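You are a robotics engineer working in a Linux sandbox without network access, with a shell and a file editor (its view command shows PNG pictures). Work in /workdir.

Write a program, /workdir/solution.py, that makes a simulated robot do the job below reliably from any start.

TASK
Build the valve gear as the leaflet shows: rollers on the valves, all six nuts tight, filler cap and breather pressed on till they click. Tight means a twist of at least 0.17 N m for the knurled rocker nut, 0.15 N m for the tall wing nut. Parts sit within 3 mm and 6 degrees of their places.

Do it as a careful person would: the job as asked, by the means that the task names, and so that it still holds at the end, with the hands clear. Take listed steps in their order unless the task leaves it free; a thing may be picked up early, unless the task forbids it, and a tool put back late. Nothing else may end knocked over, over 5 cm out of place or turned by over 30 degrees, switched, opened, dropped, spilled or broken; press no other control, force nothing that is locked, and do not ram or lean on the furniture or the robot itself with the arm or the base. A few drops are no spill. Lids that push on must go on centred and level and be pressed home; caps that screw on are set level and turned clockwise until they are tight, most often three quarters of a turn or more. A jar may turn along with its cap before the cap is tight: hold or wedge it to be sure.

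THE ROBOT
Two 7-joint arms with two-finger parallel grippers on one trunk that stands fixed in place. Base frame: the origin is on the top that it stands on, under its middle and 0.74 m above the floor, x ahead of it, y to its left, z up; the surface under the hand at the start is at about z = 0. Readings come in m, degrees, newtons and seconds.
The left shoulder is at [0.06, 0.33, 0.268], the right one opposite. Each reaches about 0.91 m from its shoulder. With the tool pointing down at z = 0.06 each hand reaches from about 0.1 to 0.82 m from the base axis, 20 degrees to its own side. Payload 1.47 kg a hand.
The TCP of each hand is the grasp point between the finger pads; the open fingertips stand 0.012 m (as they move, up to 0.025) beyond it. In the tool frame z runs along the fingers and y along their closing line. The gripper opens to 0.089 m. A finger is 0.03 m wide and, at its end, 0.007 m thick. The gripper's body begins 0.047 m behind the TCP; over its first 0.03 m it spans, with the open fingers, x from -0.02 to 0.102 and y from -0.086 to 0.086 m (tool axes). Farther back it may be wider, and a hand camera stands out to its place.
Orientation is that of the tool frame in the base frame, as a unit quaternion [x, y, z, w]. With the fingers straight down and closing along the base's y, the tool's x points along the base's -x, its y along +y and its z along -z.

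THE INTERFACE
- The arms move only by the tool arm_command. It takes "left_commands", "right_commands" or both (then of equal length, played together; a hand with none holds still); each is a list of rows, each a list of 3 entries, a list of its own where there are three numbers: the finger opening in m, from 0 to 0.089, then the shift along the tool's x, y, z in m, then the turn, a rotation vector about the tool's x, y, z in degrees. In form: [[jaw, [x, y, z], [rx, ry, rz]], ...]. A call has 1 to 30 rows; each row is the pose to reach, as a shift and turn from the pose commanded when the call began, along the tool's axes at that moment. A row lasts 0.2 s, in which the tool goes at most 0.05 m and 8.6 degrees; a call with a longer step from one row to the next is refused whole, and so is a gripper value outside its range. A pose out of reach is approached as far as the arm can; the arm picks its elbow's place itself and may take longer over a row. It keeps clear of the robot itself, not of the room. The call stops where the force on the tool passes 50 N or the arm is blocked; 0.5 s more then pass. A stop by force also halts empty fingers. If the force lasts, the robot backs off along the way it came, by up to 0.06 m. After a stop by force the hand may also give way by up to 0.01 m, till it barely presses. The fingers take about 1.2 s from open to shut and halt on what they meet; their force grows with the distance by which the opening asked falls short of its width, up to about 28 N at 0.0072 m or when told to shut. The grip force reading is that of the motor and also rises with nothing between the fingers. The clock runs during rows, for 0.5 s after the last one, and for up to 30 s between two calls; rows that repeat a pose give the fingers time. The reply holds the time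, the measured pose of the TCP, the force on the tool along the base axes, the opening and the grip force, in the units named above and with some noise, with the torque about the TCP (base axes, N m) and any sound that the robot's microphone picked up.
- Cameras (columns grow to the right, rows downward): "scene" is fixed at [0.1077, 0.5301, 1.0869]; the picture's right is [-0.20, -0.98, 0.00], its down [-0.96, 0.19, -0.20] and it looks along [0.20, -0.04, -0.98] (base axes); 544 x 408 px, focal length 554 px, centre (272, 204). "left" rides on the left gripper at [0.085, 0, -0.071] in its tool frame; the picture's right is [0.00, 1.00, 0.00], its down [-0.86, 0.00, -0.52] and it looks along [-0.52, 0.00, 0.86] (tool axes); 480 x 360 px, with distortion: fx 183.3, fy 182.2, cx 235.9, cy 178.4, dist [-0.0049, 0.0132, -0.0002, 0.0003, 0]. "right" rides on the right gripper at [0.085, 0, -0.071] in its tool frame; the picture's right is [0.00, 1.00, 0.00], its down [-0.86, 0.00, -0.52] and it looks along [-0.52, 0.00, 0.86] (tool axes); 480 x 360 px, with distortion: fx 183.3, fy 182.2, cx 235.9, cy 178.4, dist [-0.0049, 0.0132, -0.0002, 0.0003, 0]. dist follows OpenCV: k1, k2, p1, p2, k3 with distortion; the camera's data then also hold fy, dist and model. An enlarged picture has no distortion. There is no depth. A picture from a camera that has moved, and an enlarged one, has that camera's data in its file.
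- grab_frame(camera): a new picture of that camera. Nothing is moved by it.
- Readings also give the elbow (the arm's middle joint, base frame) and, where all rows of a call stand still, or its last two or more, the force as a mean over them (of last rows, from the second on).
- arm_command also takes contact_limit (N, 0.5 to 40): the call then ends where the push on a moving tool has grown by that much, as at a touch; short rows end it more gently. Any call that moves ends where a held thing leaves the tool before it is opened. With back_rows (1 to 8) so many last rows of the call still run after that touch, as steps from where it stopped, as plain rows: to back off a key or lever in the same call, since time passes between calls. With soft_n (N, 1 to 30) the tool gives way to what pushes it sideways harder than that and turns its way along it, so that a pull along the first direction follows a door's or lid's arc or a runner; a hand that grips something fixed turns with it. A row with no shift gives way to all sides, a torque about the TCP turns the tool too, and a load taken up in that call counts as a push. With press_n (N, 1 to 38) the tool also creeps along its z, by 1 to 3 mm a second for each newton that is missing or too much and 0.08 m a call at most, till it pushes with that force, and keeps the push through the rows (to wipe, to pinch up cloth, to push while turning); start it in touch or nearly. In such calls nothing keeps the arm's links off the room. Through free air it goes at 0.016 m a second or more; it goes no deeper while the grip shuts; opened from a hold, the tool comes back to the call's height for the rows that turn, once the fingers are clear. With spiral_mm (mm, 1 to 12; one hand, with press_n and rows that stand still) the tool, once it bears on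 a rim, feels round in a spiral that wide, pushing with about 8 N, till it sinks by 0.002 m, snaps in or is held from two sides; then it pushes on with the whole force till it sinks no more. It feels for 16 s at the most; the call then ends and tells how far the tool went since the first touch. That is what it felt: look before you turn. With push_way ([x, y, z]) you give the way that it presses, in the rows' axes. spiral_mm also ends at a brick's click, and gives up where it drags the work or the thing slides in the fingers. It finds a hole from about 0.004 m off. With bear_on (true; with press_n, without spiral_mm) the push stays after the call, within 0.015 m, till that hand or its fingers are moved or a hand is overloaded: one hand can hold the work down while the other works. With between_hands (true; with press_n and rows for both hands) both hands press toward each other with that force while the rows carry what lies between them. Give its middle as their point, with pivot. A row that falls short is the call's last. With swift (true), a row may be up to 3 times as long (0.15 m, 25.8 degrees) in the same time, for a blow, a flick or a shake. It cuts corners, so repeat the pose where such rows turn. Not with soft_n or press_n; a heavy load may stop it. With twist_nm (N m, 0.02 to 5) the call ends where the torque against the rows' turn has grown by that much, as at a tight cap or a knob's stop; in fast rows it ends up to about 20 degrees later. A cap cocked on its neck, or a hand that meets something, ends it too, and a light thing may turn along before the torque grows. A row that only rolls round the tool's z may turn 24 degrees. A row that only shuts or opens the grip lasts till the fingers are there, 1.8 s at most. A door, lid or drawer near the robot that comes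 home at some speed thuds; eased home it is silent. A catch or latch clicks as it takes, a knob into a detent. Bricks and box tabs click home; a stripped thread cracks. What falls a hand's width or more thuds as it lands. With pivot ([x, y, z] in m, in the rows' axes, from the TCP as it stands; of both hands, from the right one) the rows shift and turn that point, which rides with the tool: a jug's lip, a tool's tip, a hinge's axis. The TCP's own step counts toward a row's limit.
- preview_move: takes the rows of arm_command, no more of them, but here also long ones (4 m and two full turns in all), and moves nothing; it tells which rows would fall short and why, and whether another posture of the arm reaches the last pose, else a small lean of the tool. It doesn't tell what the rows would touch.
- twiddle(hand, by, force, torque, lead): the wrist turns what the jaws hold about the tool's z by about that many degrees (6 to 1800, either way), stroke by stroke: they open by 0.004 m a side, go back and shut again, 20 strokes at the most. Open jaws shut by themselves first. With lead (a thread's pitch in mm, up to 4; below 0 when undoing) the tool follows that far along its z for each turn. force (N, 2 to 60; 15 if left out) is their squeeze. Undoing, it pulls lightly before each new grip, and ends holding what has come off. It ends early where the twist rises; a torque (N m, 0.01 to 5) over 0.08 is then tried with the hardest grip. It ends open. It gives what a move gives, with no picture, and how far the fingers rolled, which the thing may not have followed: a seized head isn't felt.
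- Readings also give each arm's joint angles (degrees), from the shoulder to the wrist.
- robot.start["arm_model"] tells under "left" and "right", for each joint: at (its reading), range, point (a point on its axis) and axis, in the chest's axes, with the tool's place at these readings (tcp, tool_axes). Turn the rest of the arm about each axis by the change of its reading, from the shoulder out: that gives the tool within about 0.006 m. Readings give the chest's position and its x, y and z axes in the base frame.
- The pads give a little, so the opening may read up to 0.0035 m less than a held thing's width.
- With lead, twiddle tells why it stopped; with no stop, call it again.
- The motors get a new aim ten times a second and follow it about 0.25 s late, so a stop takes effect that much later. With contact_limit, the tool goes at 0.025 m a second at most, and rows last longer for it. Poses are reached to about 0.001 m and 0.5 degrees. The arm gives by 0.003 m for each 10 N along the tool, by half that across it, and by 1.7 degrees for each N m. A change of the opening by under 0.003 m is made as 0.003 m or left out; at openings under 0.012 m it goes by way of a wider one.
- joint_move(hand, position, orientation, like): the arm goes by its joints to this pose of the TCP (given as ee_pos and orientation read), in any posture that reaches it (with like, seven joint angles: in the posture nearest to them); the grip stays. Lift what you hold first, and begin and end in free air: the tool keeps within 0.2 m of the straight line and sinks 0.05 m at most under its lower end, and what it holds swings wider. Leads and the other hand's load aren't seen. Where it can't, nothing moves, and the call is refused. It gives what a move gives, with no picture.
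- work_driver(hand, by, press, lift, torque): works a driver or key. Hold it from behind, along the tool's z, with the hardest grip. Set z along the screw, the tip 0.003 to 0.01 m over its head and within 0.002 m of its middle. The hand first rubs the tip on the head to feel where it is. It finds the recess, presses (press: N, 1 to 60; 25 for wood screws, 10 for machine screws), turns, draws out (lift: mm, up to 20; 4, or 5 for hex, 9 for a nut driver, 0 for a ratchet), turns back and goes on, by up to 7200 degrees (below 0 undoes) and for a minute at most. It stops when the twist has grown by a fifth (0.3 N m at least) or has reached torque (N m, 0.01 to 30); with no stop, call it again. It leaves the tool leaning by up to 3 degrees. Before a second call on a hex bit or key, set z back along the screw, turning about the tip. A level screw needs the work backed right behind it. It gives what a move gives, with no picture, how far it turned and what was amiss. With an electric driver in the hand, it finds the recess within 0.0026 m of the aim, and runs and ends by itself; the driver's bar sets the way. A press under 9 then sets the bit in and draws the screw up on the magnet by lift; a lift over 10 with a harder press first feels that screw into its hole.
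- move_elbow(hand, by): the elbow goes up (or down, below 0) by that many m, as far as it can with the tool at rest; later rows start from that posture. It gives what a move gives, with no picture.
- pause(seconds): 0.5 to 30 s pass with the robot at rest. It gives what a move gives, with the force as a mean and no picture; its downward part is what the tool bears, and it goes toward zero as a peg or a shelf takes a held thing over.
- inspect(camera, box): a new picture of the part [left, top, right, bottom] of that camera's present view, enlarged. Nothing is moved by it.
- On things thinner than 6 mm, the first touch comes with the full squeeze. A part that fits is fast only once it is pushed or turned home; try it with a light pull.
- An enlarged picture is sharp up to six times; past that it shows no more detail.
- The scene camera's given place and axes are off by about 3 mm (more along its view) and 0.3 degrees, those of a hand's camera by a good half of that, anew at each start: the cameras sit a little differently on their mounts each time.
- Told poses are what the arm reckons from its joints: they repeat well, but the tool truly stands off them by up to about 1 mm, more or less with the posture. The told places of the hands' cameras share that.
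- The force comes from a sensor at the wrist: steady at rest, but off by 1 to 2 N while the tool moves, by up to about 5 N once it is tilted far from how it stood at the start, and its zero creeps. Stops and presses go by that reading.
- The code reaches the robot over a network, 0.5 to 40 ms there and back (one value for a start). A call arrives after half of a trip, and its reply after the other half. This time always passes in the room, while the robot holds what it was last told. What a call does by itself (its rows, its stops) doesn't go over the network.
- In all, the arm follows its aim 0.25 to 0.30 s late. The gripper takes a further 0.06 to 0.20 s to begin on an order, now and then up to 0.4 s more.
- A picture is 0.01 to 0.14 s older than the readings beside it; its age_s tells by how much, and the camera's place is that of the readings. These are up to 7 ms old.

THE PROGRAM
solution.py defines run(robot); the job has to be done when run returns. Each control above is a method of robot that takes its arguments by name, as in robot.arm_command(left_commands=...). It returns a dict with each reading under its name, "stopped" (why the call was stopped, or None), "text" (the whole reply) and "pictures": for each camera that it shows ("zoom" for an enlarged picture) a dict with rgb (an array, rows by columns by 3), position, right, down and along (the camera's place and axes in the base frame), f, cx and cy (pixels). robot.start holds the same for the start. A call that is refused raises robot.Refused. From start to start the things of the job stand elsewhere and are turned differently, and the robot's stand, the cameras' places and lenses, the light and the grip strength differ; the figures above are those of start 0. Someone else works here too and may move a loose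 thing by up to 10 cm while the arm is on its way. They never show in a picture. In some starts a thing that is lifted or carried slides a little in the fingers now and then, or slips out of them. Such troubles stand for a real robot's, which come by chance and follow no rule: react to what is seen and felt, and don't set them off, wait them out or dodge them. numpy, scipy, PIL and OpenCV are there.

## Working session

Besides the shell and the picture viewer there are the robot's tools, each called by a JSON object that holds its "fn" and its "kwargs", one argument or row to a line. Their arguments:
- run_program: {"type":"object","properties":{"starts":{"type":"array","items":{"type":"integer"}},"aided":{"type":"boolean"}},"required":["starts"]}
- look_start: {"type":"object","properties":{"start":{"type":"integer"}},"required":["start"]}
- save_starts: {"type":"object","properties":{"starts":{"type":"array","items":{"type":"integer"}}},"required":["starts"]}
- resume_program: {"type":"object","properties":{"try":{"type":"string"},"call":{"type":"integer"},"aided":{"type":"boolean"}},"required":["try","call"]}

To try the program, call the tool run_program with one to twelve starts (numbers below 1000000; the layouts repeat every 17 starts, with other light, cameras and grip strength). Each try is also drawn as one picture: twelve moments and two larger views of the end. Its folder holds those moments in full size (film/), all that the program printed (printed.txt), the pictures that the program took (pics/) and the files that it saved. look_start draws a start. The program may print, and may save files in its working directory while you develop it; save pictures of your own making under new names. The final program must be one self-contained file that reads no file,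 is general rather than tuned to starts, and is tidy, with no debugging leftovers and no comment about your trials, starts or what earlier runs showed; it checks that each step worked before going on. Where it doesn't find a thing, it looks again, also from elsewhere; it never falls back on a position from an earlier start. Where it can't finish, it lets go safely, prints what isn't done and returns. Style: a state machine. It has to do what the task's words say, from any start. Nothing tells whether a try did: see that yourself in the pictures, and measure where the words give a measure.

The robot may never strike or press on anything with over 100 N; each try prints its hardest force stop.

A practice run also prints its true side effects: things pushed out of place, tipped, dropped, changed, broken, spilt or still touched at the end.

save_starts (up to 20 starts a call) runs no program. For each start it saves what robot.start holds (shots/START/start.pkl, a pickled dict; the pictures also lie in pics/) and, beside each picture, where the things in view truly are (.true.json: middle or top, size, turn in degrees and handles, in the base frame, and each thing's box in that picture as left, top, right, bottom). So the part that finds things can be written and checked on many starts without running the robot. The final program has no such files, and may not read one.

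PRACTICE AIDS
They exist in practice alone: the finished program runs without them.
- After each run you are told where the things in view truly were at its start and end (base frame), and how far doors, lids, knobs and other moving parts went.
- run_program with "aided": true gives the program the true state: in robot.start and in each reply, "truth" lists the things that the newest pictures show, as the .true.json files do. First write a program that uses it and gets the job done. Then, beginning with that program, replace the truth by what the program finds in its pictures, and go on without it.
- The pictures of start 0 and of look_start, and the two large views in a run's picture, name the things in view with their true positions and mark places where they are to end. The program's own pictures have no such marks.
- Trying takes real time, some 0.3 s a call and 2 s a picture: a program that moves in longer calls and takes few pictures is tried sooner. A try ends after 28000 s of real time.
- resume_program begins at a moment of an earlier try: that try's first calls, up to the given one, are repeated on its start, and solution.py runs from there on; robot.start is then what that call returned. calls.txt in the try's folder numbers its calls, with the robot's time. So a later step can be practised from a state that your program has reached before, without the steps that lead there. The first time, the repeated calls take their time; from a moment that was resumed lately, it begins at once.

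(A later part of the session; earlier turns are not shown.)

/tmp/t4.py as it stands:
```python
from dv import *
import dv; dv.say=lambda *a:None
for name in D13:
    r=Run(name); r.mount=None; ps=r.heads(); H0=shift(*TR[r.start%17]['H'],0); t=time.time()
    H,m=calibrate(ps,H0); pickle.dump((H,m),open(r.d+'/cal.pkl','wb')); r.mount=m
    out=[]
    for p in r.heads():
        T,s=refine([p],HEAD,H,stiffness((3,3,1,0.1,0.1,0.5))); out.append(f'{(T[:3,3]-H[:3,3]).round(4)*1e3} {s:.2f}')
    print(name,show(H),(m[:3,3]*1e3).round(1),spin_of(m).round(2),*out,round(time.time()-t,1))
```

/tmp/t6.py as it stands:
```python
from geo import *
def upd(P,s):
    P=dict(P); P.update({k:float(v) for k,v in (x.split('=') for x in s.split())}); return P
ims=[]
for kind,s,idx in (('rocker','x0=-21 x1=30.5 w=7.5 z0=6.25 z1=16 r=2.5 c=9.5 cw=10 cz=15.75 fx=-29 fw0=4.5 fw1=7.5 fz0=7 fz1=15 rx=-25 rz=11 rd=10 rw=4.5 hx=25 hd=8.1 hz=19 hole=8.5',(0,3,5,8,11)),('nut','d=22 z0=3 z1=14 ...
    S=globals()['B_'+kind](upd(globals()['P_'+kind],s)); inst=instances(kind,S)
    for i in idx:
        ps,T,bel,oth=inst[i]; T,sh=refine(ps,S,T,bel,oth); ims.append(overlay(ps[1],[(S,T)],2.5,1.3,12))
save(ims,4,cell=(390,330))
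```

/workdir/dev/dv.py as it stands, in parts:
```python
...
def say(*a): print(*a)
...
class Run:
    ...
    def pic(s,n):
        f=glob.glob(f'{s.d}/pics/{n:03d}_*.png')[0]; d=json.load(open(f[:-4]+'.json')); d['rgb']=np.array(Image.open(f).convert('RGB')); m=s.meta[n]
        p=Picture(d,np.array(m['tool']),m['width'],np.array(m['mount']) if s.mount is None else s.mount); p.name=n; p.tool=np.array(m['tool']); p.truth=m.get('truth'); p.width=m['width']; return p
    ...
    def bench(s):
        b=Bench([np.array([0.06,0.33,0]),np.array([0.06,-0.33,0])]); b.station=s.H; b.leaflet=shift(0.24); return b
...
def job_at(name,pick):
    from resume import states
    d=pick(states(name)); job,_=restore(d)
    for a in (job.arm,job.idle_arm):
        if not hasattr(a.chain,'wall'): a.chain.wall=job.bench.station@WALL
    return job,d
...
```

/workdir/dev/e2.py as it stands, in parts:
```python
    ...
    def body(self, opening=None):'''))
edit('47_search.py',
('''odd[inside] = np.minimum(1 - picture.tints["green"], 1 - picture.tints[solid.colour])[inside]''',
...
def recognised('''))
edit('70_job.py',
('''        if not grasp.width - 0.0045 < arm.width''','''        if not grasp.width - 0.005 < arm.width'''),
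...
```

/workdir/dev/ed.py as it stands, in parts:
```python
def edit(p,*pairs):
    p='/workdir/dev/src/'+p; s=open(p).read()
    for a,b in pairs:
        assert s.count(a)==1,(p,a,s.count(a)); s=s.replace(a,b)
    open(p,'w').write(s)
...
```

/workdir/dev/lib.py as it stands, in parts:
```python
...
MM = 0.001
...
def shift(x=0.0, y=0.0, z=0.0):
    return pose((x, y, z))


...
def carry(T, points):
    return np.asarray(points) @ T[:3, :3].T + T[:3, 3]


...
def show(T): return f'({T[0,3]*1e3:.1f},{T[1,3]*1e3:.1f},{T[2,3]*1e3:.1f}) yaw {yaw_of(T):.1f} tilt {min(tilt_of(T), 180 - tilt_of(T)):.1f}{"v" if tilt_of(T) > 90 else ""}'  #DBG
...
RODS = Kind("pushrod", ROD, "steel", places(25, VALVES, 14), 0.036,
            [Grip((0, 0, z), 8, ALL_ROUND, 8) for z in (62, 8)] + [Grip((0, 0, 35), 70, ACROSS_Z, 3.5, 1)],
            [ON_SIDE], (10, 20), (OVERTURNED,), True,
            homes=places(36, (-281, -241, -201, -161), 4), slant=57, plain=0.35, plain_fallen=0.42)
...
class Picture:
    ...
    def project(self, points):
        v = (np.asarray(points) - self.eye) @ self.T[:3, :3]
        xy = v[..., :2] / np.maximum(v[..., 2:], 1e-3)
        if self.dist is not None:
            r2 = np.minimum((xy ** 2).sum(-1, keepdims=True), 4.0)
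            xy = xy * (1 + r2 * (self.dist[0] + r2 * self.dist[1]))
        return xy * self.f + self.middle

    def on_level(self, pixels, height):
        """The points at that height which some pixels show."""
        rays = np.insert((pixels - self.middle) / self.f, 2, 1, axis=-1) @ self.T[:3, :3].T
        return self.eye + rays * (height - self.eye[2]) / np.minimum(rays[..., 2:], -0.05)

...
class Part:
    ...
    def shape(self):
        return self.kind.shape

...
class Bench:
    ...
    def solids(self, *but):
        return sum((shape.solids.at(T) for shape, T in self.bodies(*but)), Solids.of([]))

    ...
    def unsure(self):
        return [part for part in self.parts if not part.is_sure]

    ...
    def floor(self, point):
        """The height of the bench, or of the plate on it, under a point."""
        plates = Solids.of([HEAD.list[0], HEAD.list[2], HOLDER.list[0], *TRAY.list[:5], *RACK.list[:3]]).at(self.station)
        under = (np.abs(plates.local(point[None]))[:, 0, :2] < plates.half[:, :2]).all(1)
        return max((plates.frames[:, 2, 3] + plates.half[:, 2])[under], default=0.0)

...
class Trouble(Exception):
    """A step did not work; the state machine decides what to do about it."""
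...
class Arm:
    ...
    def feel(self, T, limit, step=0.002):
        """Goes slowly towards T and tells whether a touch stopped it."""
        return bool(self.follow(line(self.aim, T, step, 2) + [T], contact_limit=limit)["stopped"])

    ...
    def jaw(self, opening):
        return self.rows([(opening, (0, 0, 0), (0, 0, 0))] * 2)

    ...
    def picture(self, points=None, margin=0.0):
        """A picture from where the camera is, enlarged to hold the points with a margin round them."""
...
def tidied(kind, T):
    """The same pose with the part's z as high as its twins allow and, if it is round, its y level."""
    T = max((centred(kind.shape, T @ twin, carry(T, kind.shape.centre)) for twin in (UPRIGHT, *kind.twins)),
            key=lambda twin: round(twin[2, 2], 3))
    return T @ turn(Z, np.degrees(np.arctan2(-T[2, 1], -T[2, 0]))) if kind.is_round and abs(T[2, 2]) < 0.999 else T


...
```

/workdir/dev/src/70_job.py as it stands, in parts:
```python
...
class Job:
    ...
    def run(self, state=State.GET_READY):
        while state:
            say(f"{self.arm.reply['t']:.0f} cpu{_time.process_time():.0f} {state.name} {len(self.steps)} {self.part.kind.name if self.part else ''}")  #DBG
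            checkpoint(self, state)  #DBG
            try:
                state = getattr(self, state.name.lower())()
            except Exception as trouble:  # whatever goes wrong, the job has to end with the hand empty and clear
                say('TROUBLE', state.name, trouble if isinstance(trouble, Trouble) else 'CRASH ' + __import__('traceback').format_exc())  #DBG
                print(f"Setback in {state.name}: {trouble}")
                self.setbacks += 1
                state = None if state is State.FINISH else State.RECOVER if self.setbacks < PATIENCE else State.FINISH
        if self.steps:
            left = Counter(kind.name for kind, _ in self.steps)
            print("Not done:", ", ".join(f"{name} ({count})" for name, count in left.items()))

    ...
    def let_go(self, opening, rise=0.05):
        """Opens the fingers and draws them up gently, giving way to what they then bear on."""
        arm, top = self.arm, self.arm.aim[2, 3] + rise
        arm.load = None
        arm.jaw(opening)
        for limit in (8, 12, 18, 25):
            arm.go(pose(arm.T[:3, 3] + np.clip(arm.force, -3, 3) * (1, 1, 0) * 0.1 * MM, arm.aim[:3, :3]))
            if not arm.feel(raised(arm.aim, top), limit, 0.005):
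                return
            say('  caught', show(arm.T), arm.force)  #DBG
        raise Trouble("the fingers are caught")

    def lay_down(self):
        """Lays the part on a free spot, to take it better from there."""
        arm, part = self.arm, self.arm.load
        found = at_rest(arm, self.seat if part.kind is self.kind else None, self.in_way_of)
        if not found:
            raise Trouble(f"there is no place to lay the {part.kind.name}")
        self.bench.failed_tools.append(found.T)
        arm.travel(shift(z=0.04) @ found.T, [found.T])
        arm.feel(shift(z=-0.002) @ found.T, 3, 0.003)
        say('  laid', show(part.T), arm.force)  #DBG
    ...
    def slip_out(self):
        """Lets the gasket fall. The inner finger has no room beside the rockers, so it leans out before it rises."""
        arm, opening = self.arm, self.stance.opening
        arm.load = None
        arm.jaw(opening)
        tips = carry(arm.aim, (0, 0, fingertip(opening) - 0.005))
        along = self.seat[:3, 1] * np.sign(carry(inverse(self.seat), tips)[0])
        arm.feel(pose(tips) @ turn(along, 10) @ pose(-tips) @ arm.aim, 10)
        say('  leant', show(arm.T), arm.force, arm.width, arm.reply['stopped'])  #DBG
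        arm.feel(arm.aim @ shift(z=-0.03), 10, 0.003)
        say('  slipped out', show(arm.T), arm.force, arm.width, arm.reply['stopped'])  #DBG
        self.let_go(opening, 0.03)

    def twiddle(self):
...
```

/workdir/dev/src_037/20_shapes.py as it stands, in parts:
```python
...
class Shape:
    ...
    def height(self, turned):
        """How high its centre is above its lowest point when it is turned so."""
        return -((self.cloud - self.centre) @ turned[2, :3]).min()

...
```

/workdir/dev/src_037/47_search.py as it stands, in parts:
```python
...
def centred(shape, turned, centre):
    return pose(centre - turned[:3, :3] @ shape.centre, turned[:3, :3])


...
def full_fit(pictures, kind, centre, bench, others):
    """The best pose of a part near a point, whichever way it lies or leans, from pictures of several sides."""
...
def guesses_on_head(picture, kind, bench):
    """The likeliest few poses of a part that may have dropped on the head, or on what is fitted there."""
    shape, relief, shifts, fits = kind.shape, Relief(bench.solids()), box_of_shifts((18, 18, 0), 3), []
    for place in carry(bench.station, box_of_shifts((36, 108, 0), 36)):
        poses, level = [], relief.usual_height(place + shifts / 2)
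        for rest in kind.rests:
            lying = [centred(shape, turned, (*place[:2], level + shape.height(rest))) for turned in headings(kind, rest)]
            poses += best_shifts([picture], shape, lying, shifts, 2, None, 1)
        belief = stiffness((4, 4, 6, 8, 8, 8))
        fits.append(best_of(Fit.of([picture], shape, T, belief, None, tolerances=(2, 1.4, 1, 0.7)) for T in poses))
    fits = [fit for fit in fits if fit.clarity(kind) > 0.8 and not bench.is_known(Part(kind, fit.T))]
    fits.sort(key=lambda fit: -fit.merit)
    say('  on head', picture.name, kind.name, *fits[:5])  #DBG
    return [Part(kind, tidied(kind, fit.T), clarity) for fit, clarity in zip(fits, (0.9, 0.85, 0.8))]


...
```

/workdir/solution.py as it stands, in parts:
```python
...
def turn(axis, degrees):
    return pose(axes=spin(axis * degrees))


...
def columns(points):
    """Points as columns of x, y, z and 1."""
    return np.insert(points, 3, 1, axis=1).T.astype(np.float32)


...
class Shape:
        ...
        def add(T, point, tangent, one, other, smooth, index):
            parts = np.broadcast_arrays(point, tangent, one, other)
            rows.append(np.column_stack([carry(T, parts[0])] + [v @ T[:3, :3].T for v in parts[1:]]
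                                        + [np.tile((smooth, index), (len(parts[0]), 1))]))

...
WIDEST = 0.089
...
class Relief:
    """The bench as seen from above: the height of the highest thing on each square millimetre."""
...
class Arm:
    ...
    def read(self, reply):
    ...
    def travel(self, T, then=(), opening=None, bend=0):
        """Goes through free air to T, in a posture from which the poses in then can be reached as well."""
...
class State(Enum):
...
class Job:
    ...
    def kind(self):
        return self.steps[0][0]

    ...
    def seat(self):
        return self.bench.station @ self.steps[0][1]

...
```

View /workdir/v/a.png

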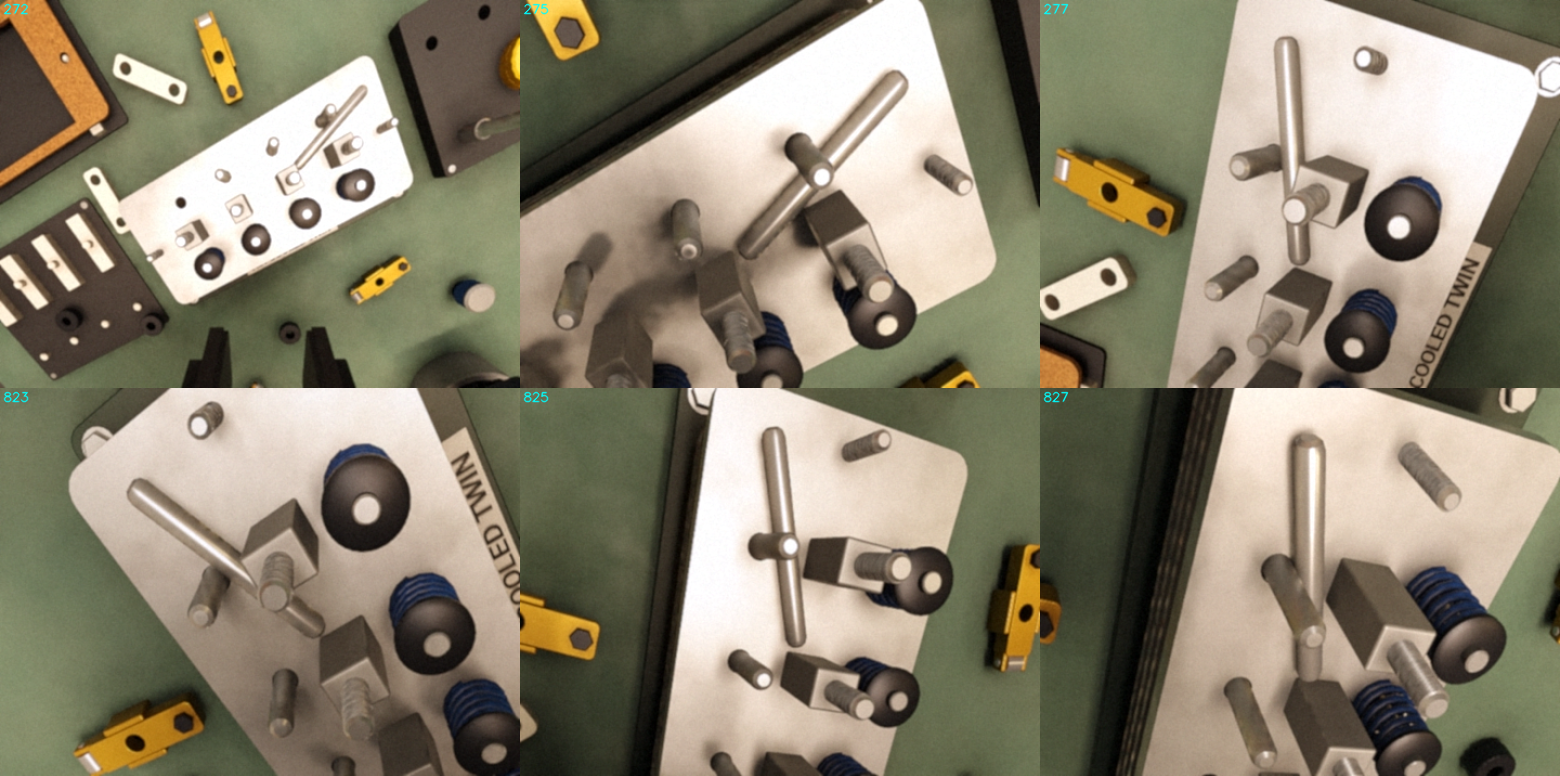

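```bash
cd /workdir; grep -l "DropJob\|PlantJob" dev/*.py; for f in dev/d9.py dev/t6.py; do echo "--- $f"; cat $f | head -80; done; grep -c "laid" runs/0[23]*/log.txt | grep -v ":0" | wc -l; grep -B3 -A3 "laid" runs/0[23]*/log.txt | grep "wing nut" | cut -d/ -f2 | sort | uniq -c
```

```text
dev/dv.py
dev/t4.py
dev/t6.py
--- dev/d9.py
from dv import *
R=Run('022_start44'); b=R.bench(); b.station=shift(0.2897,0.4929,0.0002)@turn(Z,0.1)
p0=R.pic(579); hold=inverse(p0.tool)@shift(0.2894,0.4930,0.0803)@turn(Z,0.6)
others=b.solids()
for n in (579,585,591,597,607,613,619,626):
    p=R.pic(n); T=p.tool@hold; t=[t for t in p.truth if 'cover' in t['name']][0]
    def rep(f): return f'{f} {((np.array(t["centre"])-carry(f.T,COVER.centre))/MM).round(1)}'
    print(n,'true yaw',round(wrap(t['yaw']+90),1),'tilt',t.get('tilt'),'prior',show(T))
    t0=time.time()
    about=lambda a,c: nudge(T,np.append(np.zeros(3),np.radians(a*p.tool[:3,1]+c*p.tool[:3,2])),p.tool[:3,3]+0.017*p.tool[:3,2])
    poses=[about(a,c) for a in (0,-2,2,-4,4,-7,7) for c in (0,-1.5,1.5,-3,3,-5,5)]
    poses=best_shifts([p],COVER,poses,box_of_shifts((1.5,0,3),1.5,p.tool),1.2,others,3)
    f=best_of(Fit.of([p],COVER,P,stiffness((2,0.6,2,1,3,2),p.tool),others) for P in poses)
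    print('   grid ',rep(f),f'{time.time()-t0:.1f}s')
    f=Fit.of([p],COVER,T,stiffness((3,1,3,3,6,3),p.tool),others,tolerances=(4,4,3,3,2,2,1.5,1,0.7,0.5))
    print('   loose',rep(f))
--- dev/t6.py
class PlantJob(Job):
    """Lets parts go in awkward places, and stops early."""
    def __init__(self, robot):
        super().__init__(robot)
        self.rng = np.random.default_rng(int(abs(np.asarray(robot.start["pictures"]["left"]["rgb"]).astype(int).sum())))
        self.done, self.force = set(), False

    def fit(self):
        arm, n, u = self.arm, len(self.steps), self.rng.uniform
        where = {19: shift(u(0.02, 0.035), -0.13, 0.003) @ turn(Y, -14),
                 18: shift(0.070, u(-0.06, 0.06), 0.003) @ turn(X, 14),
                 16: shift(-0.066, u(-0.03, 0.06), 0.008),
                 14: shift(-0.077, u(-0.03, 0.06), 0.002) @ turn(Z, 90),
                 10: shift(0.076, u(-0.03, 0.06), 0.002)}.get(n)
        if where is not None and n not in self.done and self.part.kind is self.kind:
            self.done.add(n)
            part, G = self.part, inverse(arm.hold)
            relief = Relief(self.bench.solids(part))
            turns = ALL_ROUND if part.kind.is_round else [UPRIGHT, HALF_TURN]
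            tools = np.array([self.bench.station @ where @ t @ G for t in turns])
            points = np.hstack([gripper_points(round(arm.held_width / MM) + 8, round(arm.held_width / MM)), columns(carry(arm.hold, part.shape.cloud[::3]))])
            rises = np.maximum(0, relief.rise(tools, points, 1) + MM)
            s = next(easiest(arm, [Stance(shift(z=r) @ T, 0, r / 0.005) for T, r in zip(tools, rises) if r < 0.035], lambda s: [shift(z=0.1) @ s.T, s.T]), None)
            if s:
                arm.travel(shift(z=0.1) @ s.T, [s.T])
                arm.feel(s.T, 4, 0.005)
                say('PLANT', n, part.kind.name, show(inverse(self.bench.station) @ part.T))
                self.let_go(arm.held_width + 0.008, 0.1)
                self.lose(part)
                self.force = n < 17
                return State.SEARCH
        return super().fit()

    def plan(self):
        if self.force and self.part.kind is self.kind and span(self.part.centre[:2], self.bench.station[:2, 3]) < 0.11:
            self.force, self.stance = False, at_drag(self.arm, self.part)
            if self.stance:
                say('  forced drag', show(self.stance.T), self.stance.pull.round(3))
                return State.DRAG
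        return super().plan()

    def drag(self):
        say('  from', (self.part.centre / MM).round())
        return super().drag()

    def next_step(self):
        state = super().next_step()
        if len(self.steps) == 13:
            del self.steps[:0]
        return state if len(self.steps) > 9 else State.FINISH

    def finish(self):
        super().finish()
        if len(self.steps) > 10 and self.bench.station is not None:
            say('SKIPPED', self.kind.name)
            self.steps.pop(0)
            self.part, self.setbacks, self.searches, self.skips = None, 0, 0, getattr(self, 'skips', 0) + 1
            return State.CHOOSE if self.skips < 2 else None


PATIENCE = 14


def run(robot):
    PlantJob(robot).run()
78
     53 039_start145
```

```bash
cd /workdir; cat dev/src/55_moves.py; cat dev/src/15_dbg.py
```

```text
# ---------------------------------------------------------------- moving and looking

def between(start, end, fraction):
    turned = spin(fraction * spin_of(end @ inverse(start)))
    return pose(start[:3, 3] + fraction * (end[:3, 3] - start[:3, 3]), turned @ start[:3, :3])


def line(start, end, step=0.04, degrees=7.5):
    """Tool poses from start to end, a row apart, with a gentle start and stop."""
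    count = int(np.ceil(max(span(end[:3, 3], start[:3, 3]) / step, span(spin_of(end @ inverse(start))) / degrees, 1)))
    return [between(start, end, f) for f in (np.append(np.arange(count) + 0.5, count) / count if count > 1 else [1.0])]


def raised(T, height):
    return shift(z=max(0.0, height - T[2, 3])) @ T


def swung(a, b):
    """The least rotation that takes direction a to direction b."""
    axis = np.cross(a, b)
    return pose(axes=spin(unit(axis if span(axis) > 1e-9 else np.cross(a, (0.3, 0.5, 0.8))) * angle(a, b)))


def stops_on(poses, at):
    """Where to stop next on a way through poses, the best first: as far on as the way is fairly straight."""
    gone = np.cumsum([0] + [span(a[:3, 3], b[:3, 3]) for a, b in zip(poses, poses[1:])])
    return sorted(range(len(poses) - 1, at, -2), key=lambda i: abs(gone[i] - gone[at] - 0.3))


class Arm:
    """One arm with its gripper and camera."""

    def __init__(self, robot, side, bench):
        self.robot, self.side, self.bench = robot, side, bench
        self.chain, self.mount = Chain(robot.start, side), pose()
        self.lens = robot.start["pictures"][side]
        self.load = self.hold = self.held_width = None  # the part in the fingers, its pose in the tool frame, its width
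        self.sounds = ""
        self.read(robot.start)
        self.aim, self.opening = self.T, min(self.width, WIDEST)  # what was last commanded

    def read(self, reply):
        side = self.side
        self.T = pose(reply[side + "_ee_pos"], Rotation.from_quat(reply[side + "_orientation"]).as_matrix())
        self.q = np.array(reply[side + "_joint angles"])
        self.width, self.force = reply[side + "_width"], np.array(reply[side + "_wrist_force"])
        self.reply, self.torque = reply, np.array(reply[side + "_torque"])
        self.sounds += str(reply.get("heard") or "")
        if self.load:
            self.load.T = self.T @ self.hold

    def call(self, control, aim=None, **arguments):
        """Calls a control that moves the arm, and keeps track of the commanded pose, which rows start from."""
        try:
            self.read(getattr(self.robot, control)(**arguments))
        except self.robot.Refused as refusal:
            raise Trouble(f"{control} was refused: {refusal}") from refusal
        followed = aim is not None and not self.reply["stopped"] and self.off(aim) < 0.003
        self.aim = between(aim, self.T, 0.25) if followed else self.T
        return self.reply

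    def rows(self, rows, **options):
        """Plays rows of (opening, shift, turn) given in the tool's present axes."""
        opening, step, turned = rows[-1]
        commands = [[float(jaw), [float(v) for v in a], [float(v) for v in b]] for jaw, a, b in rows]
        self.call("arm_command", self.aim @ pose(step, spin(turned)), **{self.side + "_commands": commands}, **options)
        self.opening = opening
        trace(self, rows, options)  #DBG
        return self.reply

    def follow(self, poses, opening=None, **options):
        opening = self.opening if opening is None else opening
        while True:
            count = 1
            while count < min(30, len(poses)) and span(spin_of(inverse(self.aim) @ poses[count])) < 165:
                count += 1
            steps, poses = [inverse(self.aim) @ T for T in poses[:count]], poses[count:]
            reply = self.rows([(opening, step[:3, 3], spin_of(step)) for step in steps], **options)
            if reply["stopped"] or not poses or self.off(poses[0]) > 0.06:
                return reply
            poses = line(self.aim, poses[0]) + poses[1:]

    def off(self, T):
        """How far the tool is from T, a degree counting as 2 mm."""
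        return max(span(self.T[:3, 3], T[:3, 3]), 2 * MM * span(spin_of(inverse(self.T) @ T)))

    def arrive(self, T):
        if self.reply["stopped"] or self.off(T) > 0.02:
            raise Trouble(f"the arm fell short by {self.off(T):.3f} m: {self.reply['stopped']}")

    def go(self, T, opening=None, step=0.04):
        self.follow(line(self.aim, T, step) + [T], opening)
        self.arrive(T)

    def feel(self, T, limit, step=0.002):
        """Goes slowly towards T and tells whether a touch stopped it."""
        return bool(self.follow(line(self.aim, T, step, 2) + [T], contact_limit=limit)["stopped"])

    def reaches(self, T, opening):
        """Whether the robot itself finds a posture for T that keeps clear of its own body."""
        step = inverse(self.aim) @ T
        row = [opening, step[:3, 3].tolist(), spin_of(step).tolist()]
        text = self.robot.preview_move(**{self.side + "_commands": [row]})["text"]
        if "short by" in text: say('  preview', show(T), text[:400].replace('\n', ' | '))  #DBG
        return "short by" not in text or ("another posture" in text and "no clear" not in text)

    def jaw(self, opening):
        return self.rows([(opening, (0, 0, 0), (0, 0, 0))] * 2)

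    def push(self, force, turns=(0,) * 5, **options):
        """Presses straight down, standing still or turning about the vertical."""
        down = -self.T[2, :3]
        return self.rows([(self.opening, (0, 0, 0), a * down) for a in turns], press_n=force, push_way=down.tolist(),
                         **options)

    def body(self, opening=None):
        """The gripper and its load in the tool frame."""
        solids = gripper(round(max(self.width, opening or 0) / MM))
        return solids + self.load.shape.solids.at(self.hold) if self.load else solids

    def is_clear(self, poses, body, obstacles):
        """Whether the hand keeps off all things on this way; over its two ends it may pass closer."""
        ends = [(T[:2, 3], min(obstacles.gap(body.at(T)) - MM, 0.005)) for T in (poses[0], poses[-1])]
        return all(obstacles.gap(body.at(T)) >= min([0.015] + [gap + 0.15 * span(T[:2, 3], at) for at, gap in ends])
                   for T in poses[1:-1])

    def strain_along(self, poses):
        """The worst strain on the way if the joints follow these poses by least steps, and the last posture."""
        way = [self.q]
        for T in poses:
            q, reached = self.chain.solve(T, way[-1][None], 6)
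            if not reached[0]:
                return np.inf, self.q
            way.append(q[0])
        return self.chain.strain(np.array(way[1:])).max(), way[-1]

    @property
    def bend(self):
        """The sign of the wrist's bend if that is to be kept, else 0: flipping over would swing a load wide."""
        return np.sign(self.q[5]) if self.load else 0

    def unwind(self):
        """Rolls the wrist back from the end of its range, where screwing may have left it."""
        if abs(self.q[6]) > 168:
            self.feel(self.aim @ turn(Z, 18 * np.sign(self.q[6])), 8)

    def travel(self, T, then=(), opening=None, bend=0):
        """Goes through free air to T, in a posture from which the poses in then can be reached as well."""
        self.unwind()
        body, obstacles, bend = self.body(opening), self.bench.obstacles(self.load), bend or self.bend
        (posture,), (strain,) = self.chain.postures([[T, *then]], self.q, bend)
        if strain > HARD:
            raise Trouble("no posture reaches there")
        allowed, start, awkward = max(strain, self.chain.strain(self.q[None])[0]) + 0.5, self.aim, []
        for height in (0, 0.1, 0.16, 0.22):
            corners = [start, raised(start, height), raised(T, height), T]
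            legs = [(a, b) for a, b in zip(corners, corners[1:]) if not np.allclose(a, b)]
            way = [start] + [step for a, b in legs for step in line(a, b)]
            if len(way) < 26 and self.is_clear([start] + [s for a, b in legs for s in line(a, b, 0.015)], body, obstacles):
                worst, q = self.strain_along(way + [s for a, b in zip((T, *then), then) for s in line(a, b)])
                is_bent_right = q[5] * posture[5] > 0 or not bend and q[5] > 0
                if worst <= allowed and self.chain.strain(q[None])[0] <= strain + 0.5 and is_bent_right:
                    if self.follow(way[1:] + [T], opening)["stopped"] or self.off(T) < 0.02:
                        return self.arrive(T)
                    awkward = []
                    break
                if worst < HARD:
                    awkward.append(way)
        if not self.swing(T, then, opening, bend, body, obstacles):
            if not awkward:
                raise Trouble("no clear way leads there")
            self.follow(awkward[0][1:] + [T], opening)
            self.arrive(T)

    def swing(self, T, then, opening, bend, body, obstacles):
        """Travels by the joints, well above the work, where straight moves would wind the arm up; false if it cannot."""
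        ways = []
        for height, back in itertools.product((0.2, 0.27, 0.36), (0.0, 0.06, 0.11)):
            begin, end = (raised(P @ shift(z=-back * (P[2, 3] < height)), height) for P in (self.aim, T))
            rise, first = self.strain_along(line(self.aim, begin))
            (last,), (strain,) = self.chain.postures([[end, T, *then]], first, bend)
            cost = max(rise, strain) + self.chain.strain(last[None])[0] + 0.2 * len(ways) + 4 * (last[5] * bend < 0)
            if cost == np.inf:
                continue
            for legs in itertools.islice(self.chain.ways(first, last), 8):
                poses = list(self.chain.frames(np.vstack(legs))[0])
                if self.is_clear(line(self.aim, begin) + poses + line(end, T), body, obstacles):
                    ways.append((cost, begin, legs))
                    break
            if ways and ways[-1][0] < 2:
                break
        if not ways:
            return False
        _, begin, legs = min(ways, key=lambda way: way[0])
        say('  swing', show(self.T), np.round(self.q), '->', show(T), np.round(legs[-1][-1]), len(legs))  #DBG
        if self.off(begin) > 0.01:
            self.follow(line(self.aim, begin))
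        for joints in legs:
            self.follow_joints(joints)
        self.go(T, opening)
        return True

    def follow_joints(self, joints):
        """Goes through a row of postures, with stops that keep the tool to their way; by rows where that is refused."""
        poses, at = self.chain.frames(joints)[0], 0
        while at < len(joints) - 1:
            stop = next((i for i in stops_on(poses, at)[:5] if self.joint_move(poses[i], joints[i])), None)
            if stop is None:
                stop = min(at + 3, len(joints) - 1)
                self.go(poses[stop])
            at = stop

    def joint_move(self, T, posture):
        """Goes by the joints to T; false if the robot refuses."""
        try:
            self.call("joint_move", hand=self.side, position=T[:3, 3].tolist(), like=posture.tolist(),
                      orientation=Rotation.from_matrix(T[:3, :3]).as_quat().tolist())
        except Trouble as trouble:
            open('trace.txt', 'a').write(f'refused {np.round(posture)} {show(T)} {trouble}\n')  #DBG
            return False
        trace(self, [], f'joint_move {np.round(posture)}')  #DBG
        self.arrive(T)
        return True

    def picture(self, points=None, margin=0.0):
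        """A picture from where the camera is, enlarged to hold the points with a margin round them."""
        if points is None:
            reply = self.robot.grab_frame(camera=self.side)
        else:
            whole = Picture(self.lens, self.T, self.width, self.mount)
            whole.T = self.T @ CAMERA
            pixels = np.clip(whole.project(points), 0, whole.size)
            half = (pixels.max(0) - pixels.min(0)) / 2 + margin * whole.scale(np.mean(points, 0))
            half = np.array([4, 3]) * int(np.clip(np.ceil(max(half / (4, 3))), 10, whole.size[1] // 6))
            middle = np.clip(np.round((pixels.max(0) + pixels.min(0)) / 2), half, whole.size - half)
            box = [int(v) for v in (*(middle - half), *(middle + half))]
            reply = self.robot.inspect(camera=self.side, box=box)
        data = reply["pictures"][self.side if points is None else "zoom"]
        picture = Picture(data, self.T, self.width, self.mount)
        note_picture(self, picture, reply)  #DBG
        return picture

    def look(self, points, distance, margin, unlike=(), yaw=None, opening=None, at=None):
        """Takes the camera to where it sees the points from above, but unlike from some earlier eyes; takes a picture."""
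        middle, solids = points.mean(0), self.bench.solids(at)
        sights = [-Z] + [spin(Z * a) @ spin(Y * lean) @ -Z for lean in (18, 36) for a in range(0, 360, 45)]
        views = []
        for sight in sights:
            eye = middle - distance * sight
            cost = abs(angle(sight, -Z) - 18 * isinstance(at, Part)) / 50 + 4 * solids.hide(points, eye).mean() + sum(
                2.5 * max(0.0, 1 - angle(sight, middle - earlier) / 33) for earlier in unlike)
            for heading in (yaw_of(self.T) if yaw is None else yaw) + np.arange(0, 360, 45):
                R = swung(-Z, sight) @ tool_down(heading, 12)
                T = pose(eye - carry(R, CAMERA[:3, 3])) @ R
                turned = span(spin_of(T @ inverse(self.T))) if yaw is None else 2 * abs(wrap(heading - yaw))
                views.append((cost + turned / 200 + angle(T[:3, 2], -Z) / 100, T))
        views = sorted(views, key=lambda view: view[0])[:70]
        postures, strains = self.chain.postures([[T] for _, T in views], self.q)
        body, obstacles, tries = self.body(opening), self.bench.obstacles(self.load), 0
        for i in np.argsort([cost for cost, _ in views] + 0.7 * strains + effort(self.q, postures)):
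            if strains[i] < 2.5 and tries < 4 and obstacles.gap(body.at(views[i][1])) > 0.018:
                try:
                    self.travel(views[i][1], opening=opening)
                    return self.picture(points, margin)
                except Trouble as trouble:
                    say('view failed', trouble)  #DBG
                    tries += 1
        raise Trouble("the camera cannot be brought there")

import time as _time, os as _os, pickle as _pickle  #DBG
_T0 = _time.time()  #DBG
def say(*a): print(*a, file=open('log.txt', 'a'))  #DBG
def show(T): return f'({T[0,3]*1e3:.1f},{T[1,3]*1e3:.1f},{T[2,3]*1e3:.1f}) yaw {yaw_of(T):.1f} tilt {min(tilt_of(T), 180 - tilt_of(T)):.1f}{"v" if tilt_of(T) > 90 else ""}'  #DBG
def trace(arm, rows, options): open('trace.txt', 'a').write(f"{arm.reply['t']:.1f} {_time.time()-_T0:.0f} {arm.side[0]} n{len(rows)} {options or ''} {show(arm.T)} w{arm.width} F{arm.force.tolist()} T{arm.reply[arm.side+'_torque']} q{np.round(arm.q).astype(int).tolist()} " + ' | '.join(l[:300] for l in arm.reply['text'].split('\n') if not l.startswith(('left', 'right', 'chest', 't:'))) + '\n')  #DBG
def note_picture(arm, p, reply):  #DBG
    p.name = int(max((f.split('_')[0] for f in _os.listdir('pics')), key=int))  #DBG
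    p.truth = reply.get('truth')  #DBG
    open('pictures.txt', 'a').write(repr(dict(n=p.name, t=arm.reply['t'], tool=arm.T.round(5).tolist(), width=arm.width, mount=arm.mount.round(5).tolist(), truth=p.truth)) + '\n')  #DBG
class _Pack(_pickle.Pickler):  #DBG
    def persistent_id(s, o):  #DBG
        if isinstance(o, Kind): return ('kind', LEAFLET_ORDER.index(o))  #DBG
        if isinstance(o, State): return ('state', o.name)  #DBG
        if isinstance(o, Picture): return ('eye', o.T.tolist())  #DBG
        if o is s.robot: return ('robot', 0)  #DBG
        if o is s.shape: return ('shape', 0)  #DBG
    def reducer_override(s, o):  #DBG
        if isinstance(o, type) and o.__name__ in globals() and globals()[o.__name__] is o and o.__module__ == Kind.__module__: return eval, (o.__name__,)  #DBG
        return NotImplemented  #DBG
class _Unpack(_pickle.Unpickler):  #DBG
    def persistent_load(s, i):  #DBG
        if i[0] == 'eye': p = Picture.__new__(Picture); p.T = np.array(i[1]); return p  #DBG
        return LEAFLET_ORDER[i[1]] if i[0] == 'kind' else State[i[1]] if i[0] == 'state' else s.robot if i[0] == 'robot' else Bench(s.feet).robot  #DBG
    def find_class(s, m, n): return (lambda name: globals()[name]) if n == 'eval' else super().find_class(m, n)  #DBG
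def checkpoint(job, state):  #DBG
    import io, zlib; f = io.BytesIO(); p = _Pack(f); p.robot, p.shape = job.arm.robot, job.bench.robot  #DBG
    keep = [(a, a.reply, a.lens) for a in (job.arm, job.idle_arm)]  #DBG
    for a, r, l in keep: a.reply, a.lens = {k: v for k, v in r.items() if k not in ('pictures', 'arm_model', 'truth')}, dict(l, rgb=np.zeros((360, 480, 0), np.uint8))  #DBG
    p.dump((job, state))  #DBG
    for a, r, l in keep: a.reply, a.lens = r, l  #DBG
    _pickle.dump(dict(t=job.arm.reply['t'], state=state.name, steps=len(job.steps), feet=job.bench.feet, blob=zlib.compress(f.getvalue())), open('states.pkl', 'ab'))  #DBG
def restore(d, robot=None):  #DBG
    import io, zlib; u = _Unpack(io.BytesIO(zlib.decompress(d['blob']))); u.robot, u.feet = robot, d['feet']  #DBG
    return u.load()  #DBG
def true_of(picture, part):  #DBG
    c = [t for t in picture.truth or [] if part.kind.name.split()[-1] in t['name'].split() and ('guide' in t['name']) == ('guide' in part.kind.name) and ('nut' in t['name']) == ('nut' in part.kind.name)]  #DBG
    if not c: return ''  #DBG
    t = min(c, key=lambda t: span(t['centre'], part.centre))  #DBG
    return f"{((np.array(t['centre']) - part.centre) / MM).round(1)} yaw {wrap(t['yaw'] + 90 - yaw_of(part.T)):.0f} tilt {t.get('tilt')}/{tilt_of(part.T):.1f}"  #DBG
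```

```bash
cd /workdir; for d in runs/0[23]*; do [ -f $d/log.txt ] && awk -v d=$(basename $d) '/^[0-9]+ cpu/{k=$5" "$6} /holding 0.0 /{print d, k}' $d/log.txt; done | awk '{$1=$1; r=$1; $1=""; a[$0]=a[$0]" "r} END{for(k in a) print k":"a[k]}' | cut -c1-400; grep -l "left the tool" runs/03[456]*/calls.txt runs/03[456]*/printed.txt 2>/dev/null; cat dev/t4.py; cat dev/build.py
```

```text
 wing nut: 024_start64 025_start68 025_start77 025_start78 025_start81 030_start95 030_start98 039_start145 039_start145 039_start146
 breather: 025_start69 025_start78
 pushrod: 024_start52 024_start55 024_start56 025_start69 025_start70 025_start71 025_start72 025_start73 025_start75 025_start75 025_start78 025_start78 025_start81 025_start81 025_start84 025_start84 031_start106 032_start106 039_start148
 filler cap: 025_start68
 rocker: 022_start34 022_start41 022_start44 024_start59 025_start69 025_start71 025_start71 025_start72 025_start75 025_start75 025_start76 025_start77 025_start78 025_start78 025_start78 025_start81 030_start96 032_start106 033_start109 033_start115 037_start134
 knurled nut: 022_start44 024_start64 025_start69 025_start71 025_start72 025_start72 025_start75 025_start76 025_start77 025_start77 031_start101 031_start101 031_start105 032_start106 033_start109
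 gasket: 025_start68 025_start69 025_start77 025_start78 031_start105
 pushrod guide: 025_start68 025_start75 025_start78 025_start78 030_start98
 cover: 022_start44 025_start68 025_start69 025_start78 025_start78 037_start134
runs/035_start127/printed.txt
runs/036_start136/printed.txt
runs/036_start140/printed.txt
class DropJob(Job):
    def __init__(self, robot):
        super().__init__(robot)
        self.rng = np.random.default_rng(int(abs(np.asarray(robot.start["pictures"]["left"]["rgb"]).astype(int).sum())))
        self.dropped = set()

    def drop(self, where):
        arm = self.arm
        say('DROP', where, self.part.kind.name, show(self.part.T))
        arm.jaw(min(arm.width + 0.012, WIDEST))
        raise Trouble('dropped on purpose')

    def fit(self):
        arm = self.arm
        if len(self.steps) not in self.dropped:
            self.dropped.add(len(self.steps))
            u, f = self.rng.random(), self.rng.uniform(0.1, 1.0)
            if u < P_LIFT:
                self.drop('lift')
            if u < P_LIFT + P_WAY:
                mid = arm.aim.copy()
                mid[:3, 3] += f * (self.seat[:3, 3] - self.part.T[:3, 3])
                mid[2, 3] = arm.aim[2, 3] + 0.15 - carry(self.part.T, self.part.shape.cloud)[:, 2].min()
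                arm.travel(mid)
                self.drop('way')
        return super().fit()

    def finish(self):
        super().finish()
        if len(self.steps) > 1 and self.bench.station is not None:
            say('SKIPPED', self.kind.name)
            self.steps.pop(0)
            self.part, self.setbacks, self.searches, self.skips = None, 0, 0, getattr(self, 'skips', 0) + 1
            return State.CHOOSE if self.skips < 3 else None


P_LIFT, P_WAY, PATIENCE = 0.18, 0.12, 12


def run(robot):
    DropJob(robot).run()
import glob,sys,re
def source(debug=True,upto='99'):
    out=''
    for f in sorted(glob.glob('/workdir/dev/src/[0-9]*.py')):
        if f.split('/')[-1][:2]<=upto: out+=open(f).read()
    if not debug: out=re.sub(r'\n{4,}','\n\n\n',''.join(l for l in out.splitlines(True) if '#DBG' not in l))
    return out
if __name__=='__main__':
    a=sys.argv[1:]
    if a and a[0]=='final': open('/workdir/solution.py','w').write(source(False))
    elif a and a[0]=='lib': open('/workdir/dev/lib.py','w').write(source())
    elif a: open('/workdir/solution.py','w').write(source()+'\n\n'+open(a[0]).read())
    else: open('/workdir/solution.py','w').write(source())
```

```bash
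cd /workdir; rm -rf dev/src_039; cp -r dev/src dev/src_039; cat > /tmp/e.py <<'E'
from ed import *
edit('70_job.py',
('''        raise Trouble("the fingers are caught")
''','''        raise Trouble("the fingers are caught")

    def back_out(self, opening, way):
        """Lets go, drawing the fingers back along their length before they rise, for the part may overhang them."""
        arm = self.arm
        arm.load = None
        arm.jaw(opening)
        arm.feel(arm.aim @ shift(z=-way), 10, 0.003)
        say('  backed out', show(arm.T), arm.force, arm.width, arm.reply['stopped'])  #DBG
        self.let_go(opening, 0.03)
'''),
('''        self.setbacks += 1
        self.let_go(found.opening)
''','''        self.setbacks += 1
        self.back_out(found.opening, 0.036)
'''),
('''        arm.feel(arm.aim @ shift(z=-0.03), 10, 0.003)
        say('  slipped out', show(arm.T), arm.force, arm.width, arm.reply['stopped'])  #DBG
        self.let_go(opening, 0.03)
''','''        self.back_out(opening, 0.03)
'''))
edit('47_search.py',
('''    return [Part(kind, tidied(kind, fit.T), clarity) for fit, clarity in zip(fits, (0.9, 0.85, 0.8))]
''','''    return [Part(kind, tidied(kind, surfaced(picture, shape, fit.T, bench)), clarity)
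            for fit, clarity in zip(fits, (0.9, 0.85, 0.8))]


def surfaced(picture, shape, T, bench):
    """The pose brought nearer along the line of sight, if need be, till the shape is not sunk in what it lies on."""
    centre = carry(T, shape.centre)
    return centred(shape, T, picture.on_level(picture.project(centre), max(centre[2], bench.floor(centre) + shape.height(T))))
'''))
E
cd dev; PYTHONPATH=. python3 /tmp/e.py; cd ..; grep -n "def height" -A4 dev/src/20_shapes.py; cat > /tmp/a.py <<'E'
from dv import *
r=Run('039_start148')
job,d=job_at('039_start148',lambda S:[s for s in S if s['state']=='SEARCH' and s['t']>340][0])
b=job.bench
for n,ex in ((272,(275,277)),(340,(342,344)),(454,(456,458)),(502,(504,506)),(562,(564,566)),(631,(633,635)),(690,(693,695)),(747,(749,751))):
    gs=guesses_on_head(r.pic(n),RODS,b)
    print(n,[(g.centre/MM).round().tolist() for g in gs])
    print('    ',full_fit([r.pic(k) for k in ex],RODS,gs[0].centre,b,b.solids(*b.unsure())))
E
./py /tmp/a.py | grep -v "on head"
```

```text
207:    def height(self, turned):
208-        """How high its centre is above its lowest point when it is turned so."""
209-        return -((self.cloud - self.centre) @ turned[2, :3]).min()
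210-
211-    def edges_seen(self, T, eye, others=None):
272 [[300.0, 46.0, 54.0], [311.0, 16.0, 54.0], [304.0, 32.0, 56.0]]
     <(314.0,8.6,53.8) yaw -160.0 tilt 89.7v m195 e0.62 t1.00>
340 [[300.0, 46.0, 54.0], [311.0, 16.0, 54.0], [304.0, 32.0, 55.0]]
     <(292.0,68.9,53.9) yaw 20.3 tilt 90.0 m238 e0.64 t1.00>
454 [[306.0, 31.0, 54.0]]
     <(317.6,-2.0,53.4) yaw -159.9 tilt 89.7v m274 e0.67 t1.00>
502 [[301.0, 47.0, 56.0], [311.0, 17.0, 57.0]]
     <(292.4,72.4,53.5) yaw 18.3 tilt 89.9v m141 e0.41 t1.00>
562 [[300.0, 46.0, 54.0], [304.0, 32.0, 56.0]]
     <(292.2,68.3,54.9) yaw 20.3 tilt 89.9 m238 e0.62 t1.00>
631 [[301.0, 46.0, 55.0]]
     <(292.0,68.7,53.5) yaw 20.2 tilt 89.9 m234 e0.62 t1.00>
690 [[300.0, 46.0, 54.0], [311.0, 15.0, 55.0], [304.0, 33.0, 55.0]]
     <(316.3,2.7,54.1) yaw -159.7 tilt 89.9v m245 e0.65 t1.00>
747 [[301.0, 46.0, 54.0], [311.0, 16.0, 54.0], [304.0, 33.0, 57.0]]
     <(316.6,3.3,53.7) yaw -159.8 tilt 90.0v m238 e0.64 t1.00>
```

```bash
cd /workdir; cat > dev/t7.py <<'E'
class DropJob(Job):
    """Begins at the gasket and drops parts on purpose."""
    def __init__(self, robot):
        super().__init__(robot)
        self.rng = np.random.default_rng(int(abs(np.asarray(robot.start["pictures"]["left"]["rgb"]).astype(int).sum())))
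        self.dropped = set()
        del self.steps[:-6]

    def drop(self, where):
        arm = self.arm
        say('DROP', where, self.part.kind.name, show(self.part.T))
        arm.jaw(min(arm.width + 0.012, WIDEST))
        raise Trouble('dropped on purpose')

    def fit(self):
        arm, n = self.arm, len(self.steps)
        if n not in self.dropped:
            self.dropped.add(n)
            u, f = self.rng.random(), self.rng.uniform(0.15, 1.0)
            if u < {6: 0.3, 5: 0.3, 4: 1.0, 3: 0.7, 2: 0.6, 1: 0.6}[n]:
                mid = arm.aim.copy()
                mid[:3, 3] += f * (self.seat[:3, 3] - self.part.T[:3, 3])
                low = carry(self.part.T, self.part.shape.cloud)[:, 2].min()
                mid[2, 3] = arm.aim[2, 3] + 0.06 - low
                rise = Relief(self.bench.solids(self.part)).rise((mid @ arm.hold)[None], columns(self.part.shape.cloud), 15)[0]
                mid[2, 3] += max(0, rise + 0.03) + self.rng.uniform(0, 0.03)
                arm.travel(mid @ turn(Y, self.rng.uniform(-8, 8)))
                self.drop('way')
        return super().fit()

    def finish(self):
        super().finish()
        if 1 < len(self.steps) < 5 and self.bench.station is not None:
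            say('SKIPPED', self.kind.name)
            self.steps.pop(0)
            self.part, self.setbacks, self.searches, self.skips = None, 0, 0, getattr(self, 'skips', 0) + 1
            return State.CHOOSE if self.skips < 2 else None


PATIENCE = 10


def run(robot):
    DropJob(robot).run()
E
python3 dev/build.py dev/t7.py; python3 -c "import ast;ast.parse(open('solution.py').read())"
```

```text
(no output)
```

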